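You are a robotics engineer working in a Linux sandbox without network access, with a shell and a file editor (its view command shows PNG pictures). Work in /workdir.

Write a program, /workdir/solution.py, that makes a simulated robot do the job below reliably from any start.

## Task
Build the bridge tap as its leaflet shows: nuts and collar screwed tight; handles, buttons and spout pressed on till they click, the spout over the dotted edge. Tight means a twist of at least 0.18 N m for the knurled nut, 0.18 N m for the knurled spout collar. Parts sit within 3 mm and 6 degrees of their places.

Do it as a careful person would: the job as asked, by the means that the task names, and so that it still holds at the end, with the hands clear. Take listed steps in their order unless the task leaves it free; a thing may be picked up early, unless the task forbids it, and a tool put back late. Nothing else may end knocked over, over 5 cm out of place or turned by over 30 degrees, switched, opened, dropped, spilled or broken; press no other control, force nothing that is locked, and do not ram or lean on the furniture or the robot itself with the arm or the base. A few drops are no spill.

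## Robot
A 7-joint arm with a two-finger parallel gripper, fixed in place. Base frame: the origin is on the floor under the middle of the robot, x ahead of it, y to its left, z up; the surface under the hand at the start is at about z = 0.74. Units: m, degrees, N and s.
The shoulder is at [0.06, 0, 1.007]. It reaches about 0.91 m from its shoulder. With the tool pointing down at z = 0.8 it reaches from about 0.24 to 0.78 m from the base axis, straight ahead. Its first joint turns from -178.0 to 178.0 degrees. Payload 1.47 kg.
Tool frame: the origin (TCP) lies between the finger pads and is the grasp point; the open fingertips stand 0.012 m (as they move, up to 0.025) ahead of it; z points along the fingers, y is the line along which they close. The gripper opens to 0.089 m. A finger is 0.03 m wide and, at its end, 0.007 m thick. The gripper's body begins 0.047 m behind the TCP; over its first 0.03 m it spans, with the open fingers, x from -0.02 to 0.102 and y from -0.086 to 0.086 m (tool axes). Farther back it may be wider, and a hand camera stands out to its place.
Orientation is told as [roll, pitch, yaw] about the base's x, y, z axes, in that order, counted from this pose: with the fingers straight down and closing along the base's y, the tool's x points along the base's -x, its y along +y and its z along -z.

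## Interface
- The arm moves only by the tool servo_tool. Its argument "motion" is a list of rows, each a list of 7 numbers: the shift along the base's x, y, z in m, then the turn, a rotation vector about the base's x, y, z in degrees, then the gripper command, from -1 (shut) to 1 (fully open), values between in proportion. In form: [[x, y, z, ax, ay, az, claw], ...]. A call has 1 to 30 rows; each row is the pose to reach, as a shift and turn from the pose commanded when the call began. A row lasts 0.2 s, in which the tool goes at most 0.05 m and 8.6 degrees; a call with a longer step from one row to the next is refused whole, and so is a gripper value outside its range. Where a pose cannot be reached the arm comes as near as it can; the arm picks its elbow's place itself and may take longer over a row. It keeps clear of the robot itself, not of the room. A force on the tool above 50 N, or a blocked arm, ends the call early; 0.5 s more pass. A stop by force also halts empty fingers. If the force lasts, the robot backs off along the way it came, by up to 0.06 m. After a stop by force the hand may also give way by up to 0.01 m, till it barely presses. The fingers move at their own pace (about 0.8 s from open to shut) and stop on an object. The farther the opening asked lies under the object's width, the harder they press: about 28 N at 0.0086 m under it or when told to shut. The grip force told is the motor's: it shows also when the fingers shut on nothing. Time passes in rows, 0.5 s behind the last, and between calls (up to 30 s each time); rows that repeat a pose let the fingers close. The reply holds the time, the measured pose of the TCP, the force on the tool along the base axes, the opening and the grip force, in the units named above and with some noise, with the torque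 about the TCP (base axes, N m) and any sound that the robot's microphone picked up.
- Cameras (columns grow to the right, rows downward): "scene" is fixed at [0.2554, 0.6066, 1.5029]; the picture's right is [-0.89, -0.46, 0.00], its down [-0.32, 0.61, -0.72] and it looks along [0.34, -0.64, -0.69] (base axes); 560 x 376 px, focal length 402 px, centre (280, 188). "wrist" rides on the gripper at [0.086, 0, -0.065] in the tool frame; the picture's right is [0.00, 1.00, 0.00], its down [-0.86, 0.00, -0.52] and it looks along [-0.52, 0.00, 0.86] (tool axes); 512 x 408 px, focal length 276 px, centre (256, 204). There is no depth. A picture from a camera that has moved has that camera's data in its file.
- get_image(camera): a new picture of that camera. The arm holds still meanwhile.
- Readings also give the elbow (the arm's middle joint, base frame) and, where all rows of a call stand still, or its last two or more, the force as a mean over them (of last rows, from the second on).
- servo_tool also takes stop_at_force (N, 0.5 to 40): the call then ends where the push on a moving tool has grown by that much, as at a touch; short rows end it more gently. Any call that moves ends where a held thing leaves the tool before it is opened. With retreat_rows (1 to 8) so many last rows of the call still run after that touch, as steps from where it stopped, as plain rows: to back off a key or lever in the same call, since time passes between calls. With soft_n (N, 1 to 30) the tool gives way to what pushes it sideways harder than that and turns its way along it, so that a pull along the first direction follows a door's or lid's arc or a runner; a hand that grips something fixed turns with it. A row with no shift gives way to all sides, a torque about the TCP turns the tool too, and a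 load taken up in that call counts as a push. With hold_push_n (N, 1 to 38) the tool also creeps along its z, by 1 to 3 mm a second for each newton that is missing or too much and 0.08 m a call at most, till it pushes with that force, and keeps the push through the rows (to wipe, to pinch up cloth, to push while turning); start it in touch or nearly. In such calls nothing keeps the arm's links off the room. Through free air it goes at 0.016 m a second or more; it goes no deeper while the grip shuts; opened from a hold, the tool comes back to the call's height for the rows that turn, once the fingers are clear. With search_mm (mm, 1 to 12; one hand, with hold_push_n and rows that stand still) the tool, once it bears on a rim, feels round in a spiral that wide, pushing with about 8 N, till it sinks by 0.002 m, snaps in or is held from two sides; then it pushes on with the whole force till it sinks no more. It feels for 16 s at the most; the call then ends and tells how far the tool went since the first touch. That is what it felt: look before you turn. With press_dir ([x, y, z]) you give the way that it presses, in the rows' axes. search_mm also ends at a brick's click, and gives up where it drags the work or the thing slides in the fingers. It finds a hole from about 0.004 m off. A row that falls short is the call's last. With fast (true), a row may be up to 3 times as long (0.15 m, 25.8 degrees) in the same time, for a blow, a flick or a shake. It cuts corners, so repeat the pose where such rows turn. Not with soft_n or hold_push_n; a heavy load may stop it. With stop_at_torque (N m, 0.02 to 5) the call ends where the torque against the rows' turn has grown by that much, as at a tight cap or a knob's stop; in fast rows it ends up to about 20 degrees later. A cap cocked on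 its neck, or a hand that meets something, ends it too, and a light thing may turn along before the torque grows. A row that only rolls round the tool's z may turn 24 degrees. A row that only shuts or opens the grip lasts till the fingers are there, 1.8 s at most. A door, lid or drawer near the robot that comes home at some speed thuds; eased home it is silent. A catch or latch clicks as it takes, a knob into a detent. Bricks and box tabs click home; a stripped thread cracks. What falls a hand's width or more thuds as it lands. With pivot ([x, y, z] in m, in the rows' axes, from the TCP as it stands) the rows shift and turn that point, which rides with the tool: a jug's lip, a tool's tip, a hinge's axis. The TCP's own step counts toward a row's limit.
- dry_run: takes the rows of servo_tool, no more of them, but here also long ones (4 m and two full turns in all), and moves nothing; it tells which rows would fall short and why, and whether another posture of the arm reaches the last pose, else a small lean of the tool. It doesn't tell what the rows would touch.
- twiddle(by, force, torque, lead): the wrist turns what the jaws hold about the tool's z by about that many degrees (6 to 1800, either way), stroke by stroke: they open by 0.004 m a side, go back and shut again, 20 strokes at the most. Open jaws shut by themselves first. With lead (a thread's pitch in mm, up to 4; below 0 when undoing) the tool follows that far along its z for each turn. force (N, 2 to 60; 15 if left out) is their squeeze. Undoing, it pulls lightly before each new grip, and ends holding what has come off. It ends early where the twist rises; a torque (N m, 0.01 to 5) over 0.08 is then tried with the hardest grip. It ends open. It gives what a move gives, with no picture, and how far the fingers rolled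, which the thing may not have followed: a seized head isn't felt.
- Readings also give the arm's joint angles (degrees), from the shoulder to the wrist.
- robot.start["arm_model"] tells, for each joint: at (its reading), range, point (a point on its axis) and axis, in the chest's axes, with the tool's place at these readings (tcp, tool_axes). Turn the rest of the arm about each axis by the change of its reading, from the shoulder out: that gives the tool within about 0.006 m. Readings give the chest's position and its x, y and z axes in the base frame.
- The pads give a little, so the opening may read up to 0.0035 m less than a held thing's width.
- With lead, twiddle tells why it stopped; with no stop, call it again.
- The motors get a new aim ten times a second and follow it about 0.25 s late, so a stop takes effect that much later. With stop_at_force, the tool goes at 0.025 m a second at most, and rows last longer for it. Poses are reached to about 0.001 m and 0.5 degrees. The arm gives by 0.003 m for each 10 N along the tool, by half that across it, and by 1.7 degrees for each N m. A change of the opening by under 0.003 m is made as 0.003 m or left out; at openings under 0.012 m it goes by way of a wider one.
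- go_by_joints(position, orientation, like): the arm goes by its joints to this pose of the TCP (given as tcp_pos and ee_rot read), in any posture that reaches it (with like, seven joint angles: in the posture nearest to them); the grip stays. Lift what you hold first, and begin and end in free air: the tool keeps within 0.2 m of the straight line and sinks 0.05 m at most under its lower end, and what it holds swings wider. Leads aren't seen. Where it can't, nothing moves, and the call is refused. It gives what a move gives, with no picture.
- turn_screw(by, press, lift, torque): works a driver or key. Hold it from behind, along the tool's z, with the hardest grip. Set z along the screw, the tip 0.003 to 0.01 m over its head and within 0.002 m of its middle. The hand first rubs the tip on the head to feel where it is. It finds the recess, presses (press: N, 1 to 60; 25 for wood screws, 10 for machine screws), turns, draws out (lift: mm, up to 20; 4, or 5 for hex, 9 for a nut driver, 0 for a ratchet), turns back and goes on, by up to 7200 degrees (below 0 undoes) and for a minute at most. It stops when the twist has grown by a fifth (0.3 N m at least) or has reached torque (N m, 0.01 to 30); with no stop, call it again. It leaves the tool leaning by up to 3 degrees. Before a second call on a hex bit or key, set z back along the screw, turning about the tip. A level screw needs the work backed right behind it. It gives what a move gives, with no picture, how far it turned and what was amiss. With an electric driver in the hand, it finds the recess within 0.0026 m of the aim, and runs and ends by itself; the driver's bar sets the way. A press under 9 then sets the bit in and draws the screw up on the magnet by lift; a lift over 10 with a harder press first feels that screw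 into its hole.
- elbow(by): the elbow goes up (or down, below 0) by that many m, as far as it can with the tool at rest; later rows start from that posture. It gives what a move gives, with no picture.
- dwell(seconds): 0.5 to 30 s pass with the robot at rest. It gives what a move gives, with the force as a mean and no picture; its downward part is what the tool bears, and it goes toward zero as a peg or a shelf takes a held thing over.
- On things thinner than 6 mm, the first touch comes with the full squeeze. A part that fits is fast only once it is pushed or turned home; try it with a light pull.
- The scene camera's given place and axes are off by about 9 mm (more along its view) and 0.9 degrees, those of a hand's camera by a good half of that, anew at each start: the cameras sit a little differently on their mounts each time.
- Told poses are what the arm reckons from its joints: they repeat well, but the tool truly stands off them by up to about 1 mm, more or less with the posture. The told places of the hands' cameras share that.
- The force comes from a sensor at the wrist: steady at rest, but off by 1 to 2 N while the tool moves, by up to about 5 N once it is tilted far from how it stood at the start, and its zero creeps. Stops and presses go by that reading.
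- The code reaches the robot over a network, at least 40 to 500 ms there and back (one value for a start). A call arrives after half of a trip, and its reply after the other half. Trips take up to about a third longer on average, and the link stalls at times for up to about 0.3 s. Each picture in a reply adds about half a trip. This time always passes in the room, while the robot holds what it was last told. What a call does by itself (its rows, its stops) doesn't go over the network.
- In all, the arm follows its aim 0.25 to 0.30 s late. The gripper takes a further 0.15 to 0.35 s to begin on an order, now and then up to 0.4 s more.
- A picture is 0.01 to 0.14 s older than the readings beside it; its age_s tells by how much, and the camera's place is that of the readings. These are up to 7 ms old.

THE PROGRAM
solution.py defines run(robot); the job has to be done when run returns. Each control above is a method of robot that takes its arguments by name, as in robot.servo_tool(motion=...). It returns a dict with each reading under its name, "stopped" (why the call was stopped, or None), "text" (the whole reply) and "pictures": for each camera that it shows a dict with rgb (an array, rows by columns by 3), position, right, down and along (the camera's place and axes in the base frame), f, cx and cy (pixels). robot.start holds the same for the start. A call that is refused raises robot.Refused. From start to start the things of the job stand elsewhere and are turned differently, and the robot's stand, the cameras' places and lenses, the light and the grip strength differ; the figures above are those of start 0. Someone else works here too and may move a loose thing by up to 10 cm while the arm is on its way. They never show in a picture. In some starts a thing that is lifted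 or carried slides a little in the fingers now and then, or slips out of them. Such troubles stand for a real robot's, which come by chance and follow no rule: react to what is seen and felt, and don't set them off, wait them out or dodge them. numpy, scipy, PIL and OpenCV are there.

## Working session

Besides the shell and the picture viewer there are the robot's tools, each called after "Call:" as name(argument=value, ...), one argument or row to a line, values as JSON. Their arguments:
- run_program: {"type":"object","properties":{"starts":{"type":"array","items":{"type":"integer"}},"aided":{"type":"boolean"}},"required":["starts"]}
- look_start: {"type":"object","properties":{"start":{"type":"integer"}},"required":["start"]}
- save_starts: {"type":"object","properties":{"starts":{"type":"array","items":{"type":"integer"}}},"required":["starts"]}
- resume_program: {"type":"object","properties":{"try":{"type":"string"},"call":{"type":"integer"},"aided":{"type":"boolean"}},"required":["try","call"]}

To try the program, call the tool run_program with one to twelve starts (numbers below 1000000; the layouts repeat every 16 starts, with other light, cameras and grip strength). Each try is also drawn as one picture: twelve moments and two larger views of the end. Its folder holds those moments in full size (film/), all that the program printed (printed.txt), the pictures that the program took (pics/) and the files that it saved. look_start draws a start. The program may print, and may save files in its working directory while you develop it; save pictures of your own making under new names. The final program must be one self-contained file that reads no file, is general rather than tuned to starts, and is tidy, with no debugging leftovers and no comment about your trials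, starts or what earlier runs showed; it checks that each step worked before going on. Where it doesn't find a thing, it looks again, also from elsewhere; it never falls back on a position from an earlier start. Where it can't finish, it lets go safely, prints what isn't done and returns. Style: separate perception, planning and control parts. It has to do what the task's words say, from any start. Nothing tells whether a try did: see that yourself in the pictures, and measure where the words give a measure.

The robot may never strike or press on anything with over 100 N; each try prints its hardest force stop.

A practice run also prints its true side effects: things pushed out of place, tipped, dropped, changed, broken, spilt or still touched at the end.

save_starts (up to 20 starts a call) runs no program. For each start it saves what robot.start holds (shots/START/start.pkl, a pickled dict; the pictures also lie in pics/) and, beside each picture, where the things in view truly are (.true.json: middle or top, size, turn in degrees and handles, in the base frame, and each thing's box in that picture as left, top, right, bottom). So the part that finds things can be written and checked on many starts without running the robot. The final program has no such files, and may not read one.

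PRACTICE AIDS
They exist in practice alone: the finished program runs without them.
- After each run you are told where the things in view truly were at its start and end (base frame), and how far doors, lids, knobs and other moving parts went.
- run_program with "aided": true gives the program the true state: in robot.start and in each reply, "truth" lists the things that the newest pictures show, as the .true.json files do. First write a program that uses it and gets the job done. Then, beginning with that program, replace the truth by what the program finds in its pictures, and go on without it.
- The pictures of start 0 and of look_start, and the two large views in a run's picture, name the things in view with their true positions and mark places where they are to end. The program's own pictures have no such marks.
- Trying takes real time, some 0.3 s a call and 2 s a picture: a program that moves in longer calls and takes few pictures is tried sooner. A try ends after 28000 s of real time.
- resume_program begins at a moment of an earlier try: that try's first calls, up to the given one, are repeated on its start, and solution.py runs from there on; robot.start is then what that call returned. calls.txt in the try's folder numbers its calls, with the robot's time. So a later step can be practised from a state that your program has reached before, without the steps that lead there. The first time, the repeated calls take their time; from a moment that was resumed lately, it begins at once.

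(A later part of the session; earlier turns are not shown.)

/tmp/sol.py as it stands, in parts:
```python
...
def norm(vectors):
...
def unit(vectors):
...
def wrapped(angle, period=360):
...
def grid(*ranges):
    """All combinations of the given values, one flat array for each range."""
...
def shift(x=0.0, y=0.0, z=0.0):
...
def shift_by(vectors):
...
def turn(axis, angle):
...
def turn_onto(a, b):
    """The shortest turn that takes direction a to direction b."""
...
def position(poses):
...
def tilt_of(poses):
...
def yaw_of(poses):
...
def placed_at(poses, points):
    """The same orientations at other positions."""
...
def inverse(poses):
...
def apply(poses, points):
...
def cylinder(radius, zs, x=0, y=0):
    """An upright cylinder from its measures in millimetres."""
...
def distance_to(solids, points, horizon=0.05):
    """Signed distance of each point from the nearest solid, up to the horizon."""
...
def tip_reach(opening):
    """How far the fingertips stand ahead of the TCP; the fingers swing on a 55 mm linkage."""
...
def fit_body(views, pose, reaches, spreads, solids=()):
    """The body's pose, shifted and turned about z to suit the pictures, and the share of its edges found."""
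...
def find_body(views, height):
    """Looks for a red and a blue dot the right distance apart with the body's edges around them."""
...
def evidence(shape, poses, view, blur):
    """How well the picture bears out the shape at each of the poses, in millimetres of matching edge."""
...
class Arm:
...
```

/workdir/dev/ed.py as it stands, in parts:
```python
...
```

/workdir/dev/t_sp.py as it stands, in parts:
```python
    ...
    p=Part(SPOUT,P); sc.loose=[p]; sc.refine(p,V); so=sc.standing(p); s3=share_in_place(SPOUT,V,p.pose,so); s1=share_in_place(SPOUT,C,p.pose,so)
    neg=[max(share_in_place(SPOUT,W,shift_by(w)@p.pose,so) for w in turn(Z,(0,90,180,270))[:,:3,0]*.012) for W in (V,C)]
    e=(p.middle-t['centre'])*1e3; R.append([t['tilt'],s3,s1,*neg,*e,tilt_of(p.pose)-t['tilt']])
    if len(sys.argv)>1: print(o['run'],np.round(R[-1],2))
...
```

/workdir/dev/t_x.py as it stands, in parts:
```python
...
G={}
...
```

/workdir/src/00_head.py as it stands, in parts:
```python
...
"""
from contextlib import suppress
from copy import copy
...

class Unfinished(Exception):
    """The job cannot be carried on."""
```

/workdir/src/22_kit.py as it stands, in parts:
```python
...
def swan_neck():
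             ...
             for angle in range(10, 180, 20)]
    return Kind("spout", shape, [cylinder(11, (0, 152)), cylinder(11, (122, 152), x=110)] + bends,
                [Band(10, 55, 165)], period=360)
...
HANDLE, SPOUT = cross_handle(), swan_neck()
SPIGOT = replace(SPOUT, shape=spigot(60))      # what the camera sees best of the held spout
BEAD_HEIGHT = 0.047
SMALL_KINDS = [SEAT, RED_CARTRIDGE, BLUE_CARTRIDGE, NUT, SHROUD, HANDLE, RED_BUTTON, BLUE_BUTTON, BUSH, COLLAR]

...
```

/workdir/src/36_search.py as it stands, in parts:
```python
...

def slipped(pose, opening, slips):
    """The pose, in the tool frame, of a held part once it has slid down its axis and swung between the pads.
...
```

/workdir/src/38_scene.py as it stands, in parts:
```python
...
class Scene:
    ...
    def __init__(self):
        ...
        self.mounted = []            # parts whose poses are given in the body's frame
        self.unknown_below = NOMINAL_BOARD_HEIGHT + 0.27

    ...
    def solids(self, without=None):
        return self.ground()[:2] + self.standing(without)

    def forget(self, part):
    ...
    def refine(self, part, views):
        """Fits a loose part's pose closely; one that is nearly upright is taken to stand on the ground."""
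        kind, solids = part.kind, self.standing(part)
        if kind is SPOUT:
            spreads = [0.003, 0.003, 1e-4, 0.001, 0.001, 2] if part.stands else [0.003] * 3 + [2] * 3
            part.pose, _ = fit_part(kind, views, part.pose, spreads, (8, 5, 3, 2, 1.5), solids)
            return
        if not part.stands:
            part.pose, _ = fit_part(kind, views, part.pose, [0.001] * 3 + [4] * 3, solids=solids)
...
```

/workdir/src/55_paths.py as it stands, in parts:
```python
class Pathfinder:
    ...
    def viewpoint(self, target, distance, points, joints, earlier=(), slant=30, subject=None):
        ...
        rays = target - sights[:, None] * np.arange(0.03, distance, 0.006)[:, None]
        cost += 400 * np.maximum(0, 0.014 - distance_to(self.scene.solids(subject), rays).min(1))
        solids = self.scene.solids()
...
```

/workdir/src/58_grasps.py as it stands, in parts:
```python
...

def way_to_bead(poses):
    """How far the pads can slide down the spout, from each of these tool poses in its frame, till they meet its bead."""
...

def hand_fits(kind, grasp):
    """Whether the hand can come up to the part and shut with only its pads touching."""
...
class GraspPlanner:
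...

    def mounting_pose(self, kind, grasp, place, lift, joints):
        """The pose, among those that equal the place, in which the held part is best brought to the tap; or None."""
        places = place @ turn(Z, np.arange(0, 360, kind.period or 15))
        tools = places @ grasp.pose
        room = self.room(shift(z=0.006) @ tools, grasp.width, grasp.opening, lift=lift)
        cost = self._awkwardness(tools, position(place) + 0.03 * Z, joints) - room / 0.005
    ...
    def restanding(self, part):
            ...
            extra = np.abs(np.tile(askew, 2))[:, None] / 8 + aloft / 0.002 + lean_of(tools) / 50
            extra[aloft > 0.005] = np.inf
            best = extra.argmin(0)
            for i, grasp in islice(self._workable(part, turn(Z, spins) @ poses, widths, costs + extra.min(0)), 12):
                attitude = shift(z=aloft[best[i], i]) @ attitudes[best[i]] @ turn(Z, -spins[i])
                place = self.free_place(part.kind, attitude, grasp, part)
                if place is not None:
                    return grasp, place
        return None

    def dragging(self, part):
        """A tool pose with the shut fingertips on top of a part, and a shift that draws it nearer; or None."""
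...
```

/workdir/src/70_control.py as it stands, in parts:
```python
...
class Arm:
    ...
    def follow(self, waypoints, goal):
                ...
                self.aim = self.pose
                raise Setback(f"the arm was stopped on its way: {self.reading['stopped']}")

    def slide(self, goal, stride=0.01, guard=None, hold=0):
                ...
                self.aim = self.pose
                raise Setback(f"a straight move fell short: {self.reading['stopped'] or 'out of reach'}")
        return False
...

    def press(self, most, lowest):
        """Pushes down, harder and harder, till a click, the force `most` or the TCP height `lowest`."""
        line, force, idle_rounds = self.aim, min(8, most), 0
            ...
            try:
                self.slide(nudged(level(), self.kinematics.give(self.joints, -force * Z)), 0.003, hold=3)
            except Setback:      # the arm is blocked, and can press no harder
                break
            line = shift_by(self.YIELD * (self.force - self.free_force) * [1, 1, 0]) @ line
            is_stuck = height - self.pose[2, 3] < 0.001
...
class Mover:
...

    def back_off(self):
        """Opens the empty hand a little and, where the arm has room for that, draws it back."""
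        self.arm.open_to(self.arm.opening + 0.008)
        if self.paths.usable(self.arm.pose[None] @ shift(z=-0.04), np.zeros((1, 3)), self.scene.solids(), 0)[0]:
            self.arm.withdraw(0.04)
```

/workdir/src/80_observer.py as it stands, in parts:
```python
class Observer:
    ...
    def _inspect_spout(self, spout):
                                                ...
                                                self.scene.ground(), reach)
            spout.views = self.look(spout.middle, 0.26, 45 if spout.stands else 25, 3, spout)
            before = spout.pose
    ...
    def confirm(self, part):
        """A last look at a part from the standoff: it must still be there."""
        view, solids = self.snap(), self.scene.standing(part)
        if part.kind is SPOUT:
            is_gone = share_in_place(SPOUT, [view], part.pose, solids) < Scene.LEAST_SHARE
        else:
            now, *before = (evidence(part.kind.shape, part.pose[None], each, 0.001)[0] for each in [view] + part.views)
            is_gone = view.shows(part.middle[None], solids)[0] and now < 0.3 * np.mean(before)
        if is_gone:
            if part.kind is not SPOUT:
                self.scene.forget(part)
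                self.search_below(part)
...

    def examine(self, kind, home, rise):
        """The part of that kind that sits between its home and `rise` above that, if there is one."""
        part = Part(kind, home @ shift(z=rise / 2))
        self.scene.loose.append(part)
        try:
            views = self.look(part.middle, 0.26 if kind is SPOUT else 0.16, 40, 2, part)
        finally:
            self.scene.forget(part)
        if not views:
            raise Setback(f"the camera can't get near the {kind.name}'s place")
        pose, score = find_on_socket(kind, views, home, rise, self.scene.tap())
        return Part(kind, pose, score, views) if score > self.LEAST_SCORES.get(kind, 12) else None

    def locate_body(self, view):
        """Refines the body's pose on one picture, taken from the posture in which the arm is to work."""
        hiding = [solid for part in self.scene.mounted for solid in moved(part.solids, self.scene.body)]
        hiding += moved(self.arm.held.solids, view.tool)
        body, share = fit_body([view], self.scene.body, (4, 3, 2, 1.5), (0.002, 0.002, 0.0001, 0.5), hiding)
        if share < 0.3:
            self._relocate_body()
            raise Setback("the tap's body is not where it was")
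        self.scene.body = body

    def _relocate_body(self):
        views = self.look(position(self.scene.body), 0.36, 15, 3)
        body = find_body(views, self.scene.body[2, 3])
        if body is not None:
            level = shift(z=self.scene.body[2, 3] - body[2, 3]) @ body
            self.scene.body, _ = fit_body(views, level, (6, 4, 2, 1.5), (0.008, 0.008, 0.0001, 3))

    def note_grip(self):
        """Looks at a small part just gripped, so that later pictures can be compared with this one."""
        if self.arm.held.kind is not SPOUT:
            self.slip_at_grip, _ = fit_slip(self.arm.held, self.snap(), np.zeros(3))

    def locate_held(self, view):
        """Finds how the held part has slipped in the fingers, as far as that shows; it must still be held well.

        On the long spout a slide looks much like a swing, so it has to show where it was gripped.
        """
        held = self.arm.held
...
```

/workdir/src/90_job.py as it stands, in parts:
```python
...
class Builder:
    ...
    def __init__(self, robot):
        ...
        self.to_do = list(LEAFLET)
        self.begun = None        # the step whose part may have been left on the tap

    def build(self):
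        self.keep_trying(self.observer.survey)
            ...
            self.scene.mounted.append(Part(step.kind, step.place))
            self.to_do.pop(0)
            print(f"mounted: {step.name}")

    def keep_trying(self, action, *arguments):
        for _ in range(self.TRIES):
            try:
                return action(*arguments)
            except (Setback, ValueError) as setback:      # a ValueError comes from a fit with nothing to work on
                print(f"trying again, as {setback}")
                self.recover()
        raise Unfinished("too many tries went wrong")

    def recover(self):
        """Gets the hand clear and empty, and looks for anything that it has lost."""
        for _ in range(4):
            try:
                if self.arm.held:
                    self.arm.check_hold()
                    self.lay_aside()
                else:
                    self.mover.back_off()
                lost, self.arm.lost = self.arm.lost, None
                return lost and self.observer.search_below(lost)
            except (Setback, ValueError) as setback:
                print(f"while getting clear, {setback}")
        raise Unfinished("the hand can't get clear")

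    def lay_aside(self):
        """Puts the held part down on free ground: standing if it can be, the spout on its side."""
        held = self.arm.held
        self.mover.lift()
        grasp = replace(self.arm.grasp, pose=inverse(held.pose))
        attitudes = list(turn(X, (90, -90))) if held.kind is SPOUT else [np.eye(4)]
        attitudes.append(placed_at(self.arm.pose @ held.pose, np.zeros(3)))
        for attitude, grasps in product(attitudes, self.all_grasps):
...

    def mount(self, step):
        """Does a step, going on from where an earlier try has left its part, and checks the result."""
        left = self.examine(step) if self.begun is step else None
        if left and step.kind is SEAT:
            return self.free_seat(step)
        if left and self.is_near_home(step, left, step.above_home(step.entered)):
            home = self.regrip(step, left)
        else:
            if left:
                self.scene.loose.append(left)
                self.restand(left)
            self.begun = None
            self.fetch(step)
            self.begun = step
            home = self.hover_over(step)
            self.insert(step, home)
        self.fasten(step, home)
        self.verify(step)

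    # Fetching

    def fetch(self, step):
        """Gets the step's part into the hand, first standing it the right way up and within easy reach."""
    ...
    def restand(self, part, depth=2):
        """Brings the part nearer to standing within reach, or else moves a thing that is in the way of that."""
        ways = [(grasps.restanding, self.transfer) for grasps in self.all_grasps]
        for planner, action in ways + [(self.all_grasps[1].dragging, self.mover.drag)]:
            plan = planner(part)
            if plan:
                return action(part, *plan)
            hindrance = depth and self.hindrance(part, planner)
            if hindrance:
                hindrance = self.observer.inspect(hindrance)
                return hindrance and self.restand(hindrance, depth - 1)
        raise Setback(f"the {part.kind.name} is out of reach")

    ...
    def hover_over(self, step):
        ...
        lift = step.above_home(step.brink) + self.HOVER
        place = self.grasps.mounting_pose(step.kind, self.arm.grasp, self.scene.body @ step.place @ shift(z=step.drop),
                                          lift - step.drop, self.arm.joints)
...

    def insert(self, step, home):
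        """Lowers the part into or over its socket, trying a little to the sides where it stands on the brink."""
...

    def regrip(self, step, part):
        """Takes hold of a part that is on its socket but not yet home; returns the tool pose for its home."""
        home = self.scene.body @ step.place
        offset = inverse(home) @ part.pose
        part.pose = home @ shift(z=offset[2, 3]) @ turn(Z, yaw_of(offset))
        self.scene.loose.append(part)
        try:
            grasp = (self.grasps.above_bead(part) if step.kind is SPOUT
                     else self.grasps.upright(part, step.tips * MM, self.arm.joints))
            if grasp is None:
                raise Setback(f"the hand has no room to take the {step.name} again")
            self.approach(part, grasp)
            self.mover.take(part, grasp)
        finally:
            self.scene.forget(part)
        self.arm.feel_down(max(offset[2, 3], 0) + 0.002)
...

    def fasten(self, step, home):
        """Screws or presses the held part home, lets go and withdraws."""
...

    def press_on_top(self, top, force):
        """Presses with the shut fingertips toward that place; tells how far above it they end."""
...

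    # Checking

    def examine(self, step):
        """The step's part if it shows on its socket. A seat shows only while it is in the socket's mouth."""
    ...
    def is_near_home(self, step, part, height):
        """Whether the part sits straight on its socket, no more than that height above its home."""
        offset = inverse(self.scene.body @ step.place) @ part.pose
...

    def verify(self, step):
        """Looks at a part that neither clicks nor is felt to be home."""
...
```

```bash
cd /workdir/dev; python3 - <<'E'
from ed import *
between('src/20_shapes.py','    def outline(self','        edges = np.flatnonzero','''    def outline(self, eye, edge_count=None, face_count=40):
        """The creases, limbs and faces that are visible from the eye's position."""
        sights = unit(eye - self.points)
        flat = (self.points - eye) @ turn_onto(Z, eye - self.middle)[:3, :3]
        flat[:, :2] *= norm(eye - self.middle) / np.maximum(-flat[:, 2:], 0.03)
        cells = self._cells(flat, 1.5 * self.spacing)
        nearest = np.full(cells.max() + 1, -np.inf)
        np.maximum.at(nearest, cells, flat[:, 2])
        is_crease = self.creases.any(1)
        depth = np.maximum(5.5 * self.spacing, 0.06 * np.ptp(self.points[:, 2]) * ~is_crease)      # long limbs graze
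        visible = flat[:, 2] > nearest[cells] - depth
        facing = (self.normals * sights).sum(1)
        is_edge = np.where(is_crease, facing > -0.05, np.abs(facing) < 0.06)
''')
E
OMP_NUM_THREADS=1 python3 t_x.py | cut -c1-90; cat > t_sp2.py <<'E'
from t_sp import *
import itertools
def kind(ra=11.2,za=138,zc=152,R=55,r=10,z0=122):
    outlet = lathe((CHROME, (0, z0), (ra, z0), (ra, za), (r, za), (r, zc)), spacing=0.9).seamless(zc)
    return replace(SPOUT,shape=spigot(zc) + arch(R, r, CHROME).moved(shift(z=zc * MM)) + outlet.moved(shift(2*R * MM)))
X_=[(o,P)+setup(o) for o,P in zip(D,I) if o['truth']['tilt']!=55][::3]
for kw in ({},dict(ra=12),dict(za=137),dict(za=139),dict(zc=150),dict(zc=151),dict(zc=153),dict(R=54),dict(R=56),dict(r=10.4),dict(r=9.6),dict(z0=123.5)):
    k=kind(**kw); S=[]
    for o,P,sc,V,C in X_:
        S.append(fit_part(k,V+C,P,[.003]*3+[2]*3,(5,3,2,1.5),sc.standing())[1])
    print(kw,np.mean(S).round(3),flush=True)
E
OMP_NUM_THREADS=1 python3 t_sp.py & OMP_NUM_THREADS=1 python3 t_sp2.py; wait
```

```text
valve seat [(110, 110), (118, 118), (113, 113), (71, 71)]
red cartridge [(163, 163), (183, 183), (186, 186), (156, 156)]
blue cartridge [(163, 163), (183, 183), (186, 186), (156, 156)]
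knurled nut [(166, 166), (186, 186), (177, 177), (79, 79)]
valve shroud [(136, 136), (155, 155), (152, 152), (80, 80)]
cross handle [(326, 326), (323, 323), (308, 308), (214, 214)]
red button [(82, 82), (82, 82), (77, 77), (76, 76)]
blue button [(82, 82), (82, 82), (77, 77), (76, 76)]
spout bush [(175, 175), (171, 171), (158, 158), (64, 64)]
spout collar [(232, 232), (233, 233), (213, 213), (90, 90)]
spout [(258, 294), (272, 333), (298, 362), (365, 394)]
{} 0.512
{'ra': 12} 0.492
{'za': 137} 0.504
{'za': 139} 0.517
{'zc': 150} 0.524
{'zc': 151} 0.524
{'zc': 153} 0.481
{'R': 54} 0.464
{'R': 56} 0.435
{'r': 10.4} 0.423
n 30 (tilt s3 s1 neg3 neg1 ex ey ez dtilt)
 min [ 0.    0.35  0.17  0.13  0.1  -1.87 -1.34 -0.5   0.  ] 
 med [ 0.    0.41  0.37  0.16  0.22 -0.43 -0.01  0.27  0.  ] 
 max [0.   0.51 0.51 0.23 0.37 0.72 1.46 1.26 0.  ]
n 12 (tilt s3 s1 neg3 neg1 ex ey ez dtilt)
 min [91.    0.33  0.25  0.16  0.12 -1.16 -3.68 -5.17 -1.9 ] 
 med [91.    0.45  0.41  0.19  0.15  0.89 -0.88 -1.67 -0.02] 
 max [91.    0.52  0.57  0.3   0.28  4.21  0.81 -0.19  2.14]
{'r': 9.6} 0.513
{'z0': 123.5} 0.52
```

```bash
cd /workdir/dev; python3 - <<'E'
import re
s=open('t_sp2.py').read()
s=s.replace("ra=11.2,za=138,zc=152,R=55,r=10,z0=122","ra=11.2,za=138,zc=150.5,R=55,r=9.8,z0=122.5")
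s=re.sub(r"for kw in \(.*\):\n","for kw in ({},dict(ra=11.6),dict(ra=10.9),dict(za=137),dict(za=139),dict(zc=149.5),dict(zc=151.5),dict(R=54.7),dict(R=55.3),dict(r=10),dict(r=9.6),dict(z0=121.5),dict(z0=123.5))[int(sys.argv[1])::2]:\n",s)
open('t_sp2.py','w').write(s)
E
OMP_NUM_THREADS=1 python3 t_sp2.py 0 > /tmp/a.txt & OMP_NUM_THREADS=1 python3 t_sp2.py 1 >/tmp/b.txt; wait; cat /tmp/a.txt /tmp/b.txt
```

```text
{} 0.536
{'ra': 10.9} 0.532
{'za': 139} 0.532
{'zc': 151.5} 0.534
{'R': 55.3} 0.524
{'r': 9.6} 0.521
{'z0': 123.5} 0.535
{'ra': 11.6} 0.541
{'za': 137} 0.536
{'zc': 149.5} 0.528
{'R': 54.7} 0.53
{'r': 10} 0.526
{'z0': 121.5} 0.529
```

```bash
cd /workdir/dev; python3 - <<'E'
from ed import *
between('src/22_kit.py','    outlet = lathe(','    return Kind("spout"','''    outlet = lathe((CHROME, (0, 122.5), (11.5, 122.5), (11.5, 138), (9.8, 138), (9.8, 151)), spacing=0.9).seamless(151)
    shape = spigot(151) + arch(55, 9.8, CHROME).moved(shift(z=151 * MM)) + outlet.moved(shift(110 * MM))
    bends = [cylinder(10, (-12, 12)).moved(shift(55 * MM, 0, 152 * MM) @ turn(Y, angle) @ shift(-55 * MM))
             for angle in range(10, 180, 20)]
''')
between('src/38_scene.py','''        kind, solids = part.kind, self.standing(part)
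        if kind is SPOUT:''','        if not part.stands:','''        kind, solids = part.kind, self.standing(part)
        if kind is SPOUT:
            return self._refine_spout(part, views, solids)
''')
s=open('/workdir/src/38_scene.py').read()
s+='''
    def _refine_spout(self, spout, views, solids):
        """A spout that seems to lie flat is taken to do so, unless that suits the pictures clearly less well."""
        level, free, reaches = [0.003, 0.003, 1e-4, 0.001, 0.001, 2], [0.003] * 3 + [2] * 3, (8, 5, 3, 2, 1.5)
        spout.pose, share = fit_part(SPOUT, views, spout.pose, level if spout.stands else free, reaches, solids)
        if abs(spout.pose[2, 1]) > 0.98:
            flat = (shift_by(spout.middle) @ turn(Z, yaw_of(spout.pose)) @ turn(X, 90.7 * np.sign(spout.pose[2, 1]))
                    @ shift_by(-SPOUT.shape.middle))
            for pose in resting(SPOUT, flat[None], self.ground()):
                pose, flat_share = fit_part(SPOUT, views, pose, level, reaches, solids)
                if flat_share > share - 0.08:
                    spout.pose, share = pose, flat_share + 0.08
'''
open('/workdir/src/38_scene.py','w').write(s)
s=open('t_sp.py').read()
s=s.replace("[:,:3,0]*.012)","[:,:3,0]*.05)").replace("R.append([t['tilt'],s3,s1,","ev=lambda W,P:np.mean([evidence(SPOUT.shape,P[None],v,.001)[0] for v in W]); e3=ev(V,p.pose); R.append([t['tilt'],e3,ev(C,p.pose),max(ev(C,shift_by(w)@p.pose) for w in turn(Z,(0,90,180,270))[:,:3,0]*.05),s3,s1,").replace("(tilt s3","(tilt e3 e1 eneg s3")
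open('t_sp.py','w').write(s)
E
OMP_NUM_THREADS=1 python3 t_sp.py 1 | cut -c1-130
```

```text
021_start67 [   0.    247.82   40.94 -106.9     0.54    0.53    0.12    0.13    0.34   -0.04   -0.43    0.  ]
021_start67 [  0.   250.37 198.52  42.77   0.56   0.54   0.14   0.13   0.28   0.37  -0.4    0.  ]
021_start67 [   0.    253.53   60.79 -109.02    0.57    0.49    0.11    0.14    0.42    0.08   -0.4     0.  ]
021_start67 [  0.   243.72 189.15  66.5    0.56   0.56   0.14   0.21   0.51   0.23  -0.41   0.  ]
021_start72 [   0.    195.15  129.01 -126.82    0.61    0.35    0.11    0.14   -0.5    -0.43   -0.22    0.  ]
021_start72 [  91.    552.76  516.85 -213.3     0.48    0.38    0.11    0.13    2.35   -0.47   -1.27   -0.3 ]
021_start73 [   0.    252.64   45.75 -119.9     0.47    0.26    0.12    0.14   -0.38   -0.23    0.01    0.  ]
021_start73 [   0.    254.49   49.46 -116.07    0.42    0.37    0.1     0.1     0.08    0.61    0.01    0.  ]
021_start73 [  0.   243.56 139.87  -7.03   0.46   0.41   0.09   0.07   0.04   0.63  -0.     0.  ]
021_start73 [  0.   255.6  135.51 -42.46   0.5    0.35   0.11   0.08   0.12   0.55  -0.01   0.  ]
021_start75 [  0.   245.97 107.73  17.93   0.57   0.47   0.14   0.16  -0.35  -0.04   0.01   0.  ]
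021_start76 [  0.   265.99  92.42 -91.91   0.62   0.52   0.13   0.17  -0.17  -0.05   0.63   0.  ]
021_start76 [  0.   256.12 130.96 -92.11   0.6    0.5    0.13   0.16  -0.27  -0.09   0.63   0.  ]
021_start76 [  91.    532.26  567.34 -211.44    0.58    0.42    0.13    0.14   -0.68   -0.66   -0.38   -0.3 ]
021_start77 [  0.   233.92 139.27 -39.73   0.57   0.56   0.13   0.15  -0.32   0.53  -0.61   0.  ]
021_start79 [  0.   251.71 242.53 -27.63   0.49   0.24   0.13   0.13   0.01   0.18  -1.14   0.  ]
023_start84 [   0.    202.28   36.66 -116.85    0.39    0.42    0.11    0.14   -0.95   -0.59   -0.1     0.  ]
023_start89 [  0.   273.65  81.51 -58.     0.63   0.53   0.12   0.19  -0.48  -0.4   -0.52   0.  ]
023_start94 [  0.   209.8   80.45 -20.41   0.49   0.44   0.11   0.24  -0.55  -0.41  -0.11   0.  ]
023_start94 [  91.    595.64  578.33 -176.27    0.5     0.46    0.04    0.02    1.46   -1.48   -1.13   -0.3 ]
025_start100 [  0.   225.94  74.58 -33.27   0.52   0.53   0.13   0.13  -0.81  -1.37  -0.17   0.  ]
025_start100 [  91.    581.67  517.82 -161.21    0.54    0.47    0.09    0.11    1.08   -3.21   -1.21   -0.3 ]
025_start100 [  91.    508.82  510.69 -164.58    0.53    0.43    0.09    0.12    1.72   -3.28   -1.18   -0.3 ]
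025_start101 [  0.   208.19 141.48   0.69   0.62   0.54   0.14   0.17   0.25   1.41  -0.68   0.  ]
025_start103 [   0.    278.12  160.85 -188.92    0.55    0.59    0.11    0.11    0.22    0.54   -0.75    0.  ]
025_start103 [  91.    559.54  434.89 -191.07    0.53    0.43    0.07    0.05   -0.67   -2.23   -1.67   -0.3 ]
025_start103 [  91.    626.72  510.82 -181.32    0.57    0.46    0.06    0.05   -0.39   -2.05   -1.72   -0.3 ]
025_start106 [  0.   204.47 -11.38  20.61   0.41   0.37   0.09   0.24  -0.85   0.04  -0.45   0.  ]
025_start106 [  0.   185.51 -16.83  20.18   0.44   0.33   0.09   0.26  -1.16   0.41  -0.45   0.  ]
025_start111 [  0.   270.46 222.94 -88.83   0.54   0.3    0.1    0.12   0.01  -0.53  -0.52   0.  ]
025_start111 [  0.   269.87 118.5  -67.82   0.55   0.24   0.12   0.1   -0.24  -0.79  -0.53   0.  ]
025_start111 [  0.   268.18 201.25 -66.48   0.54   0.17   0.13   0.13   0.    -1.    -0.5    0.  ]
025_start111 [  0.   267.92 214.58 -82.08   0.54   0.26   0.13   0.12  -0.11  -0.8   -0.53   0.  ]
025_start96 [  0.   224.51  42.75 -69.73   0.59   0.52   0.12   0.13   0.18  -0.15  -0.09   0.  ]
025_start96 [  91.    527.5   481.62 -212.56    0.56    0.57    0.06    0.04    0.95   -1.07   -1.11   -0.3 ]
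025_start96 [ 91.   564.28 475.34  24.3    0.53   0.43   0.16   0.25   2.53   0.    -0.44  -0.3 ]
025_start98 [  0.   266.35 222.75 -20.22   0.48   0.48   0.09   0.25  -0.4    0.    -0.46   0.  ]
025_start98 [  91.    532.99  395.04 -206.05    0.52    0.41    0.06    0.04    0.53   -1.45   -1.51   -0.3 ]
025_start99 [  0.   212.42 179.94  74.08   0.52   0.52   0.12   0.13   0.24   0.47  -0.2    0.  ]
025_start99 [  0.   223.42 154.36  35.77   0.51   0.43   0.12   0.2   -0.12   0.42  -0.19   0.  ]
025_start99 [  91.    585.06  447.3  -218.81    0.45    0.43    0.05    0.03    2.05   -0.8    -1.2    -0.3 ]
025_start99 [  91.    598.76  400.46 -185.56    0.5     0.42    0.07    0.04    1.08   -1.23   -1.18   -0.3 ]
n 30 (tilt e3 e1 eneg s3 s1 neg3 neg1 ex ey ez dtilt)
 min [   0.    185.51  -16.83 -188.92    0.39    0.17    0.09    0.07   -1.16   -1.37   -1.14    0.  ] 
 med [  0.   249.09 129.99 -50.23   0.54   0.46   0.12   0.14  -0.12  -0.02  -0.4    0.  ] 
 max [  0.   278.12 242.53  74.08   0.63   0.59   0.14   0.26   0.51   1.41   0.63   0.  ]
n 12 (tilt e3 e1 eneg s3 s1 neg3 neg1 ex ey ez dtilt)
 min [  91.    508.82  395.04 -218.81    0.45    0.38    0.04    0.02   -0.68   -3.28   -1.72   -0.3 ] 
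 med [  91.    561.91  496.16 -188.32    0.53    0.43    0.07    0.05    1.08   -1.34   -1.19   -0.3 ] 
 max [ 91.   626.72 578.33  24.3    0.58   0.57   0.16   0.25   2.53   0.    -0.38  -0.3 ]
```

```bash
cd /workdir/dev; python3 - <<'E'
from ed import *
# remove the bead machinery
between('src/58_grasps.py','def way_to_bead','def hand_fits','')
sub('src/22_kit.py','BEAD_HEIGHT = 0.047\n','ARCH_TOP = shift(0.055, 0, 0.217) @ turn(Z, 90)      # in the spout\'s frame, with x across the tube\n')
between('src/58_grasps.py','    def mounting_pose(','        tools = places @ grasp.pose\n        room = self.room(shift(z=0.006)','''    def mounting_pose(self, place, period, grasp, lift, joints):
        """The place, turned about its axis by so many periods that the grasp best reaches it from above; or None."""
        places = place @ turn(Z, np.arange(0, 360, period or 15))
''')
# perception
sub('src/36_search.py','def slipped(pose','''def find_spout_on_socket(views, home, rise, solids):
    """Like find_on_socket for the spout, which may have swivelled, and leans toward its outlet till it is home."""
    height, yaw, lean = grid(np.arange(0, rise, 0.004), np.arange(0, 360, 4), (0, 3, 6))
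    seeds = home @ shift(z=height + 0.025) @ turn(Z, yaw) @ turn(Y, lean) @ shift(z=-0.025)
    scores = np.mean([evidence(SPOUT.shape, seeds, view, 0.003) for view in views], 0)
    fits = [fit_part(SPOUT, views, seed, [0.003] * 3 + [2] * 3, (6, 4, 2, 1.5, 1.5), solids)
            for seed in seeds[np.argsort(-scores)[:4]]]
    return max(fits, key=lambda fit: fit[1])


def slipped(pose''')
sub('src/38_scene.py',"        self.unknown_below = NOMINAL","        self.keep_out = []           # solids around where the spout may be, as long as that isn't known\n        self.unknown_below = NOMINAL")
sub('src/38_scene.py',"        return self.ground()[:2] + self.standing(without)\n","        return self.ground()[:2] + self.standing(without) + self.keep_out\n")
sub('src/55_paths.py',"distance_to(self.scene.solids(subject), rays)","distance_to(self.scene.ground()[:2] + self.scene.standing(subject), rays)")
sub('src/22_kit.py','SPIGOT = replace(','SPOUT_SWEEP = [cylinder(16, (0, 120)), cylinder(132, (105, 260))]      # holds it however it sits in its socket\nSPIGOT = replace(')
between('src/80_observer.py','        view, solids = self.snap(), self.scene.standing(part)','            if part.kind is not SPOUT:\n                self.scene.forget','''        view, solids = self.snap(), self.scene.standing(part)
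        now, *before = (evidence(part.kind.shape, part.pose[None], each, 0.001)[0] for each in [view] + part.views)
        if part.kind is SPOUT:
            may_be_gone = share_in_place(SPOUT, [view], part.pose, solids) < Scene.LEAST_SHARE
        else:
            may_be_gone = view.shows(part.middle[None], solids)[0]
        if may_be_gone and now < 0.3 * np.mean(before):
''')
between('src/80_observer.py','    def examine(','    def _relocate_body','''    def examine(self, kind, home, rise):
        """The part of that kind that sits between its home and `rise` above that, if there is one."""
        if kind is SPOUT:
            return self._examine_spout(home, rise)
        part = Part(kind, home @ shift(z=rise / 2))
        self.scene.loose = [other for other in self.scene.loose if norm(other.middle - part.middle) > 0.03] + [part]
        try:
            views = self.look(part.middle, 0.16, 40, 2, part)
        finally:
            self.scene.forget(part)
        if not views:
            raise Setback(f"the camera can't get near the {kind.name}'s place")
        pose, score = find_on_socket(kind, views, home, rise, self.scene.tap())
        return Part(kind, pose, score, views) if score > self.LEAST_SCORES.get(kind, 12) else None

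    def _examine_spout(self, home, rise):
        """Till the spout is found, here or elsewhere, the arm keeps out of all the room in which it may stand."""
        self.scene.keep_out = moved(SPOUT_SWEEP, home)
        known = next((part for part in self.scene.loose if part.kind is SPOUT), None)
        views = self.look(position(home) + 0.15 * Z, 0.3, 45, 3, known)
        if not views:
            raise Setback("the camera can't get near the spout's place")
        pose, share = find_spout_on_socket(views, home, rise, self.scene.tap())
        if share < Scene.LEAST_SHARE:
            if not known:
                self.search_below(Part(SPOUT, home))
            return None
        self.scene.forget(known)
        self.scene.keep_out = []
        return Part(SPOUT, pose, share, views)

    def locate_body(self, view):
        """Refines the body's pose on one picture, taken from the posture in which the arm is to work.

        Where that picture doesn't bear the pose out, it looks for the body afresh and returns False.
        """
        hiding = [solid for part in self.scene.mounted for solid in moved(part.solids, self.scene.body)]
        hiding += moved(self.arm.held.solids, view.tool)
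        body, share = fit_body([view], self.scene.body, (4, 3, 2, 1.5), (0.002, 0.002, 0.0001, 0.5), hiding)
        self.scene.body = body if share > 0.3 else self._relocated_body()
        return share > 0.3

''')
between('src/80_observer.py','    def _relocate_body','    def note_grip','''    def _relocated_body(self):
        before = self.scene.body
        views = self.look(position(before), 0.36, 15, 3)
        body = find_body(views, before[2, 3])
        if body is None:
            raise Setback("the tap's body is not to be seen")
        body, _ = fit_body(views, shift(z=before[2, 3] - body[2, 3]) @ body, (6, 4, 2, 1.5), (0.008, 0.008, 0.0001, 3))
        return before if norm(apply(body, BODY_EDGES[0]) - apply(before, BODY_EDGES[0])).max() < 0.003 else body

''')
sub('src/80_observer.py',"""> 0.005]
                return spout""","""> 0.005]
                self.scene.keep_out = []
                return spout""")
sub('src/80_observer.py',"""            spout.views = self.look(spout.middle, 0.26, 45 if spout.stands else 25, 3, spout)""","""            spout.views = self.look(spout.middle, 0.26, 45 if tilt_of(spout.pose) < 10 else 25, 3, spout)""")
# control
sub('src/70_control.py','''    def press(self, most, lowest):
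        """Pushes down, harder and harder, till a click, the force `most` or the TCP height `lowest`."""''','''    def press(self, most, lowest, way=-Z):
        """Pushes that way, harder and harder, till a click, the force `most` or the TCP height `lowest`."""''')
sub('src/70_control.py',"self.kinematics.give(self.joints, -force * Z)), 0.003","self.kinematics.give(self.joints, force * way)), 0.003")
sub('src/70_control.py',"(self.force - self.free_force) * [1, 1, 0]) @ line","(self.force - self.free_force + force * way) * [1, 1, 0]) @ line")
sub('src/70_control.py','''raise Setback(f"the arm was stopped on its way''','''raise Bump(f"the arm was stopped on its way''')
sub('src/70_control.py','''                raise Setback(f"a straight move fell short: {self.reading['stopped'] or 'out of reach'}")''','''                if "blocked" in (self.reading["stopped"] or ""):
                    raise Bump(f"a straight move was stopped: {self.reading['stopped']}")
                raise Setback(f"a straight move fell short: {self.reading['stopped'] or 'out of reach'}")''')
between('src/70_control.py','    def back_off(',None,'''    def back_off(self):
        """Opens the empty hand a little and draws it back, as far as the arm has room for that."""
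        self.arm.open_to(self.arm.opening + 0.008)
        backs, solids = self.arm.pose @ shift(z=-np.array([0.04, 0.07, 0.1])), self.scene.solids()
        if self.paths.usable(backs[:1], np.zeros((1, 3)), solids, 0)[0]:
            self.arm.withdraw(0.1 if self.paths.usable(backs[1:], self.arm.points(), solids, 0.004).all() else 0.04)
''')
sub('src/00_head.py','class Unfinished','''class Bump(Setback):
    """The arm has met something that it didn't know of."""


class Unfinished''')
sub('src/00_head.py','from contextlib','from collections import Counter\nfrom contextlib')
# job
J='src/90_job.py'
sub(J,"        self.begun = None        # the step whose part may have been left on the tap\n","""        self.begun = None            # the step whose part may have been left on the tap
        self.failures = Counter()    # in the present step: of each way to move a part, and of each kind of setback
""")
sub(J,"            self.to_do.pop(0)\n","            self.to_do.pop(0)\n            self.failures.clear()\n")
between(J,'    def keep_trying','    def lay_aside','''    def keep_trying(self, action, *arguments):
        for _ in range(self.TRIES):
            try:
                return action(*arguments)
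            except (Setback, ValueError) as setback:      # a ValueError comes from a fit with nothing to work on
                self.note(setback)
                self.recover()
        raise Unfinished("too many tries went wrong")

    def note(self, setback):
        print(f"trying again, as {setback}")
        self.failures[type(setback)] += 1
        if self.failures[Bump] == 3:
            raise Unfinished("the arm keeps meeting something")

    def recover(self):
        """Gets the hand clear and empty, and looks for anything that it has lost."""
        for _ in range(4):
            try:
                if self.arm.held:
                    self.arm.check_hold()
                    self.lay_aside()
                else:
                    self.mover.back_off()
                lost, self.arm.lost = self.arm.lost, None
                return lost and self.observer.search_below(lost)
            except (Setback, ValueError) as setback:
                self.note(setback)
        raise Unfinished("the hand can't get clear")

''')
sub(J,"""            if place is not None:
                return self.carry_to(place)
""","""            if place is not None:
                self.carry_to(place)
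                self.begun = None
                return
""")
between(J,'    def mount(','    # Fetching','''    def mount(self, step):
        """Does a step, going on from where an earlier try has left its part, and checks the result."""
        left = self.examine(step) if self.begun is step else None
        if left and step.kind is SEAT:
            return self.free_seat(step)
        if left and step.kind is SPOUT and self.is_near_home(step, left, 0.008):
            return self.press_on_arch(step, left)
        if left and step.kind is not SPOUT and self.is_near_home(step, left, step.above_home(step.entered)):
            home = self.regrip(step, left)
        else:
            if left:
                self.scene.loose.append(left)
                self.restand(left)
            self.begun = None
            self.fetch(step)
            self.begun = step
            home = self.hover_over(step)
            self.insert(step, home)
        self.fasten(step, home)
        self.verify(step)

''')
between(J,'        ways = [(grasps.restanding','            hindrance = depth and','''        ways = [(grasps.restanding, self.transfer) for grasps in self.all_grasps]
        ways.append((self.all_grasps[1].dragging, self.mover.drag))
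        for planner, action in sorted(ways, key=lambda way: self.failures[way[0]] // 2):
            plan = planner(part)
            if plan:
                self.failures[planner] += 1      # taken back once it has worked
                action(part, *plan)
                self.failures[planner] -= 1
                return
''')
sub(J,"                return hindrance and self.restand(hindrance, depth - 1)\n","                if hindrance:\n                    self.restand(hindrance, depth - 1)\n                return\n")
between(J,'        place = self.grasps.mounting_pose(step.kind','    def insert(','''        place = self.grasps.mounting_pose(self.scene.body @ step.place @ shift(z=step.drop), step.kind.period,
                                          self.arm.grasp, lift - step.drop, self.arm.joints)
        if place is None:
            raise Setback(f"the hand has no room to mount the {step.name}")
        place = inverse(self.scene.body) @ place @ shift(z=-step.drop)
        for is_last_look in (False, True):
            self.mover.travel(self.scene.body @ place @ shift(z=lift) @ self.arm.grasp.pose)
            view = self.observer.snap()
            self.observer.locate_held(view)
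            if self.observer.locate_body(view, may_search=not is_last_look):
                break
        return self.scene.body @ place @ inverse(self.arm.held.pose)

''')
between('src/80_observer.py','    def locate_body(','        hiding = [solid','''    def locate_body(self, view):
        """Refines the body's pose on one picture, taken from the working posture; tells whether that bore it out."""
''')
sub('src/80_observer.py',"""        self.scene.body = body if share > 0.3 else self._relocated_body()
""","""        if share > 0.3:
            self.scene.body = body
""")
between('src/80_observer.py','    def _relocated_body(','        views = self.look(position(before)','''    def relocate_body(self):
        """Looks for the body afresh, in case it has been moved."""
        before = self.scene.body
''')
sub('src/80_observer.py',"        return before if norm(apply(body, BODY_EDGES[0]) - apply(before, BODY_EDGES[0])).max() < 0.003 else body\n","        if norm(apply(body, BODY_EDGES[0]) - apply(before, BODY_EDGES[0])).max() > 0.003:\n            self.scene.body = body\n")
sub(J,"""            if self.observer.locate_body(view, may_search=not is_last_look):
                break
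""","""            if self.observer.locate_body(view) or is_last_look:
                break
            self.observer.relocate_body()
""")
between(J,'    def regrip(','    def fasten(','''    def regrip(self, step, part):
        """Takes hold of a part that is on its socket but not yet home; returns the tool pose for its home."""
        home = self.scene.body @ step.place
        offset = inverse(home) @ part.pose
        part.pose = home @ shift(z=offset[2, 3]) @ turn(Z, yaw_of(offset))
        self.scene.loose.append(part)
        grasp = self.grasps.upright(part, step.tips * MM, self.arm.joints)
        if grasp is None:
            raise Setback(f"the hand has no room to take the {step.name} again")
        self.approach(part, grasp)
        self.mover.take(part, grasp)
        self.arm.feel_down(max(offset[2, 3], 0) + 0.002)
        return shift(z=-offset[2, 3]) @ part.pose @ grasp.pose

''')
between(J,'    def press_on_top(','    # Checking','''    def press_on_top(self, top, force, way=-Z):
        """Presses with the shut fingertips toward that place; tells how far above it they end."""
        goal = position(top) + tip_reach(0) * Z
        self.arm.open_to(0)
        self.arm.settle(placed_at(self.arm.pose, goal + 0.025 * Z))
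        if self.arm.feel_down(0.035):
            self.arm.press(force, goal[2] - 0.016, way)
        excess = self.arm.pose[2, 3] - goal[2]
        self.arm.withdraw(0.03)
        return excess

    def go_above(self, top, period):
        """Brings the upright hand over that place, turned like it but for a multiple of the period."""
        grasp = Grasp(shift(z=tip_reach(0)) @ DOWN, 0, 0)
        place = self.grasps.mounting_pose(top, period, grasp, self.HOVER, self.arm.joints)
        if place is None:
            raise Setback("the hand has no room to press from above")
        self.mover.travel(shift(z=self.HOVER) @ place @ grasp.pose)

    def free_seat(self, step):
        """Nudges a seat that has caught in its socket's mouth; it drops, or else the cartridge takes it along."""
        mouth = self.scene.body @ shift(0, step.side * MM, step.brink * MM)
        self.go_above(mouth, SEAT.period)
        if self.press_on_top(mouth, self.GENTLE) > 0.004:
            raise Setback(f"the {step.name} is stuck on its socket")

    def press_on_arch(self, step, spout):
        """Presses the spout harder than the pads can: on top of its arch, and toward its socket so that it can't jam."""
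        self.scene.loose.append(spout)
        top = placed_at(turn(Z, yaw_of(spout.pose)) @ ARCH_TOP, position(spout.pose @ ARCH_TOP))
        self.go_above(top, 180)
        self.press_on_top(top, self.HARD + 4, unit(position(spout.pose @ shift(z=0.02)) - position(top)))
        if not self.arm.clicked:
            raise Setback(f"the {step.name} does not click")

''')
between(J,'        """Whether the part sits straight on','    def verify(','''        """Whether the part sits straight and square on its socket, no more than that height above its home."""
        offset = inverse(self.scene.body @ step.place) @ part.pose
        is_square = not step.kind.period or abs(wrapped(yaw_of(offset), step.kind.period)) < 4
        return offset[2, 3] < height and norm(offset[:2, 3]) < 0.004 and tilt_of(offset) < 6 and is_square

''')
E
cat > t_x.py <<'E'
from replay import *
from PIL import Image
for r in (96,98,99,100,101,103):
    d,sc=replay('/workdir/runs/025_start%d'%r); S=[s for s in d['shots'] if s['tag'].startswith('examine') and s['step']==14]; sc.mounted=[Part(s.kind,s.place) for s in LEAFLET[:14]]
    for i in range(0,min(len(S)-1,6),2):
        sc.body=S[i]['body']; home=sc.body@LEAFLET[14].place; t0=time.time(); P,sh=find_spout_on_socket([s['v'] for s in S[i:i+2]],home,.044,sc.tap()); o=inverse(home)@P
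        t=[t for s in S[i:i+2] for t in s['truth'] if 'swan' in t['name']]
        print(r,S[i]['call'],'%.2f'%sh,(position(o)*1e3).round(1),'tilt %.1f yaw %.1f'%(tilt_of(o),yaw_of(o)),'mid',Part(SPOUT,P).middle,t and (t[-1]['centre'],t[-1]['tilt'],t[-1]['yaw']),'%.0fs'%(time.time()-t0))
E
OMP_NUM_THREADS=1 python3 t_x.py
```

```text
96 1200 0.23 [ 3.3 -1.5  9. ] tilt 3.1 yaw 93.1 mid [ 0.641 -0.109  0.961] ([0.472, 0.331, 0.752], 91, -32.0) 2s
96 1265 0.64 [-1.2  1.2 -1. ] tilt 2.9 yaw -2.2 mid [ 0.581 -0.047  0.951] ([0.58, -0.047, 0.953], 3, -92.0) 1s
98 1333 0.18 [-0.9 -1.2 -0.2] tilt 0.7 yaw 103.4 mid [ 0.654 -0.103  0.954] ([0.47, 0.31, 0.752], 91, -32.0) 1s
98 1403 0.55 [ 0.7 -1.  -1.1] tilt 2.2 yaw -0.6 mid [ 0.58  -0.049  0.951] ([0.58, -0.049, 0.953], 3, -91.0) 1s
99 1514 0.18 [-0.2 -1.4 19.1] tilt 2.7 yaw 75.9 mid [ 0.627 -0.107  0.971] ([0.451, -0.342, 0.752], 91, -17.0) 1s
99 1593 0.14 [-0.7 -2.6 21.2] tilt 6.1 yaw 95.8 mid [ 0.648 -0.113  0.97 ] ([0.449, -0.336, 0.752], 91, -33.0) 1s
99 1648 0.57 [-1.   0.2 -1.3] tilt 1.6 yaw -0.0 mid [ 0.583 -0.05   0.952] ([0.582, -0.05, 0.954], 2, -90.0) 1s
100 1166 0.19 [-2.1 -6.4  3.4] tilt 8.2 yaw 77.0 mid [ 0.624 -0.213  0.949] ([0.512, 0.24, 0.752], 91, -47.0) 1s
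100 1213 0.19 [ 1.1 -2.5  6. ] tilt 3.4 yaw 92.6 mid [ 0.641 -0.21   0.958] ([0.511, 0.241, 0.752], 91, -47.0) 1s
100 1264 0.59 [-0.8 -0.1 -1. ] tilt 2.7 yaw -0.5 mid [ 0.581 -0.15   0.951] ([0.581, -0.149, 0.953], 3, -91.0) 1s
101 1253 0.67 [-0.3  1.8 -1.7] tilt 2.6 yaw -27.7 mid [ 0.587 -0.222  0.95 ] ([0.587, -0.223, 0.952], 3, -118.0) 1s
103 1326 0.21 [-1.1  0.9  1.6] tilt 0.9 yaw 87.3 mid [ 0.378 -0.525  0.957] ([0.577, -0.113, 0.752], 91, -92.0) 1s
103 1410 0.64 [-0.9  0.3 -0.7] tilt 2.7 yaw -0.2 mid [ 0.376 -0.446  0.951] ([0.376, -0.445, 0.953], 3, -135.0) 1s
```

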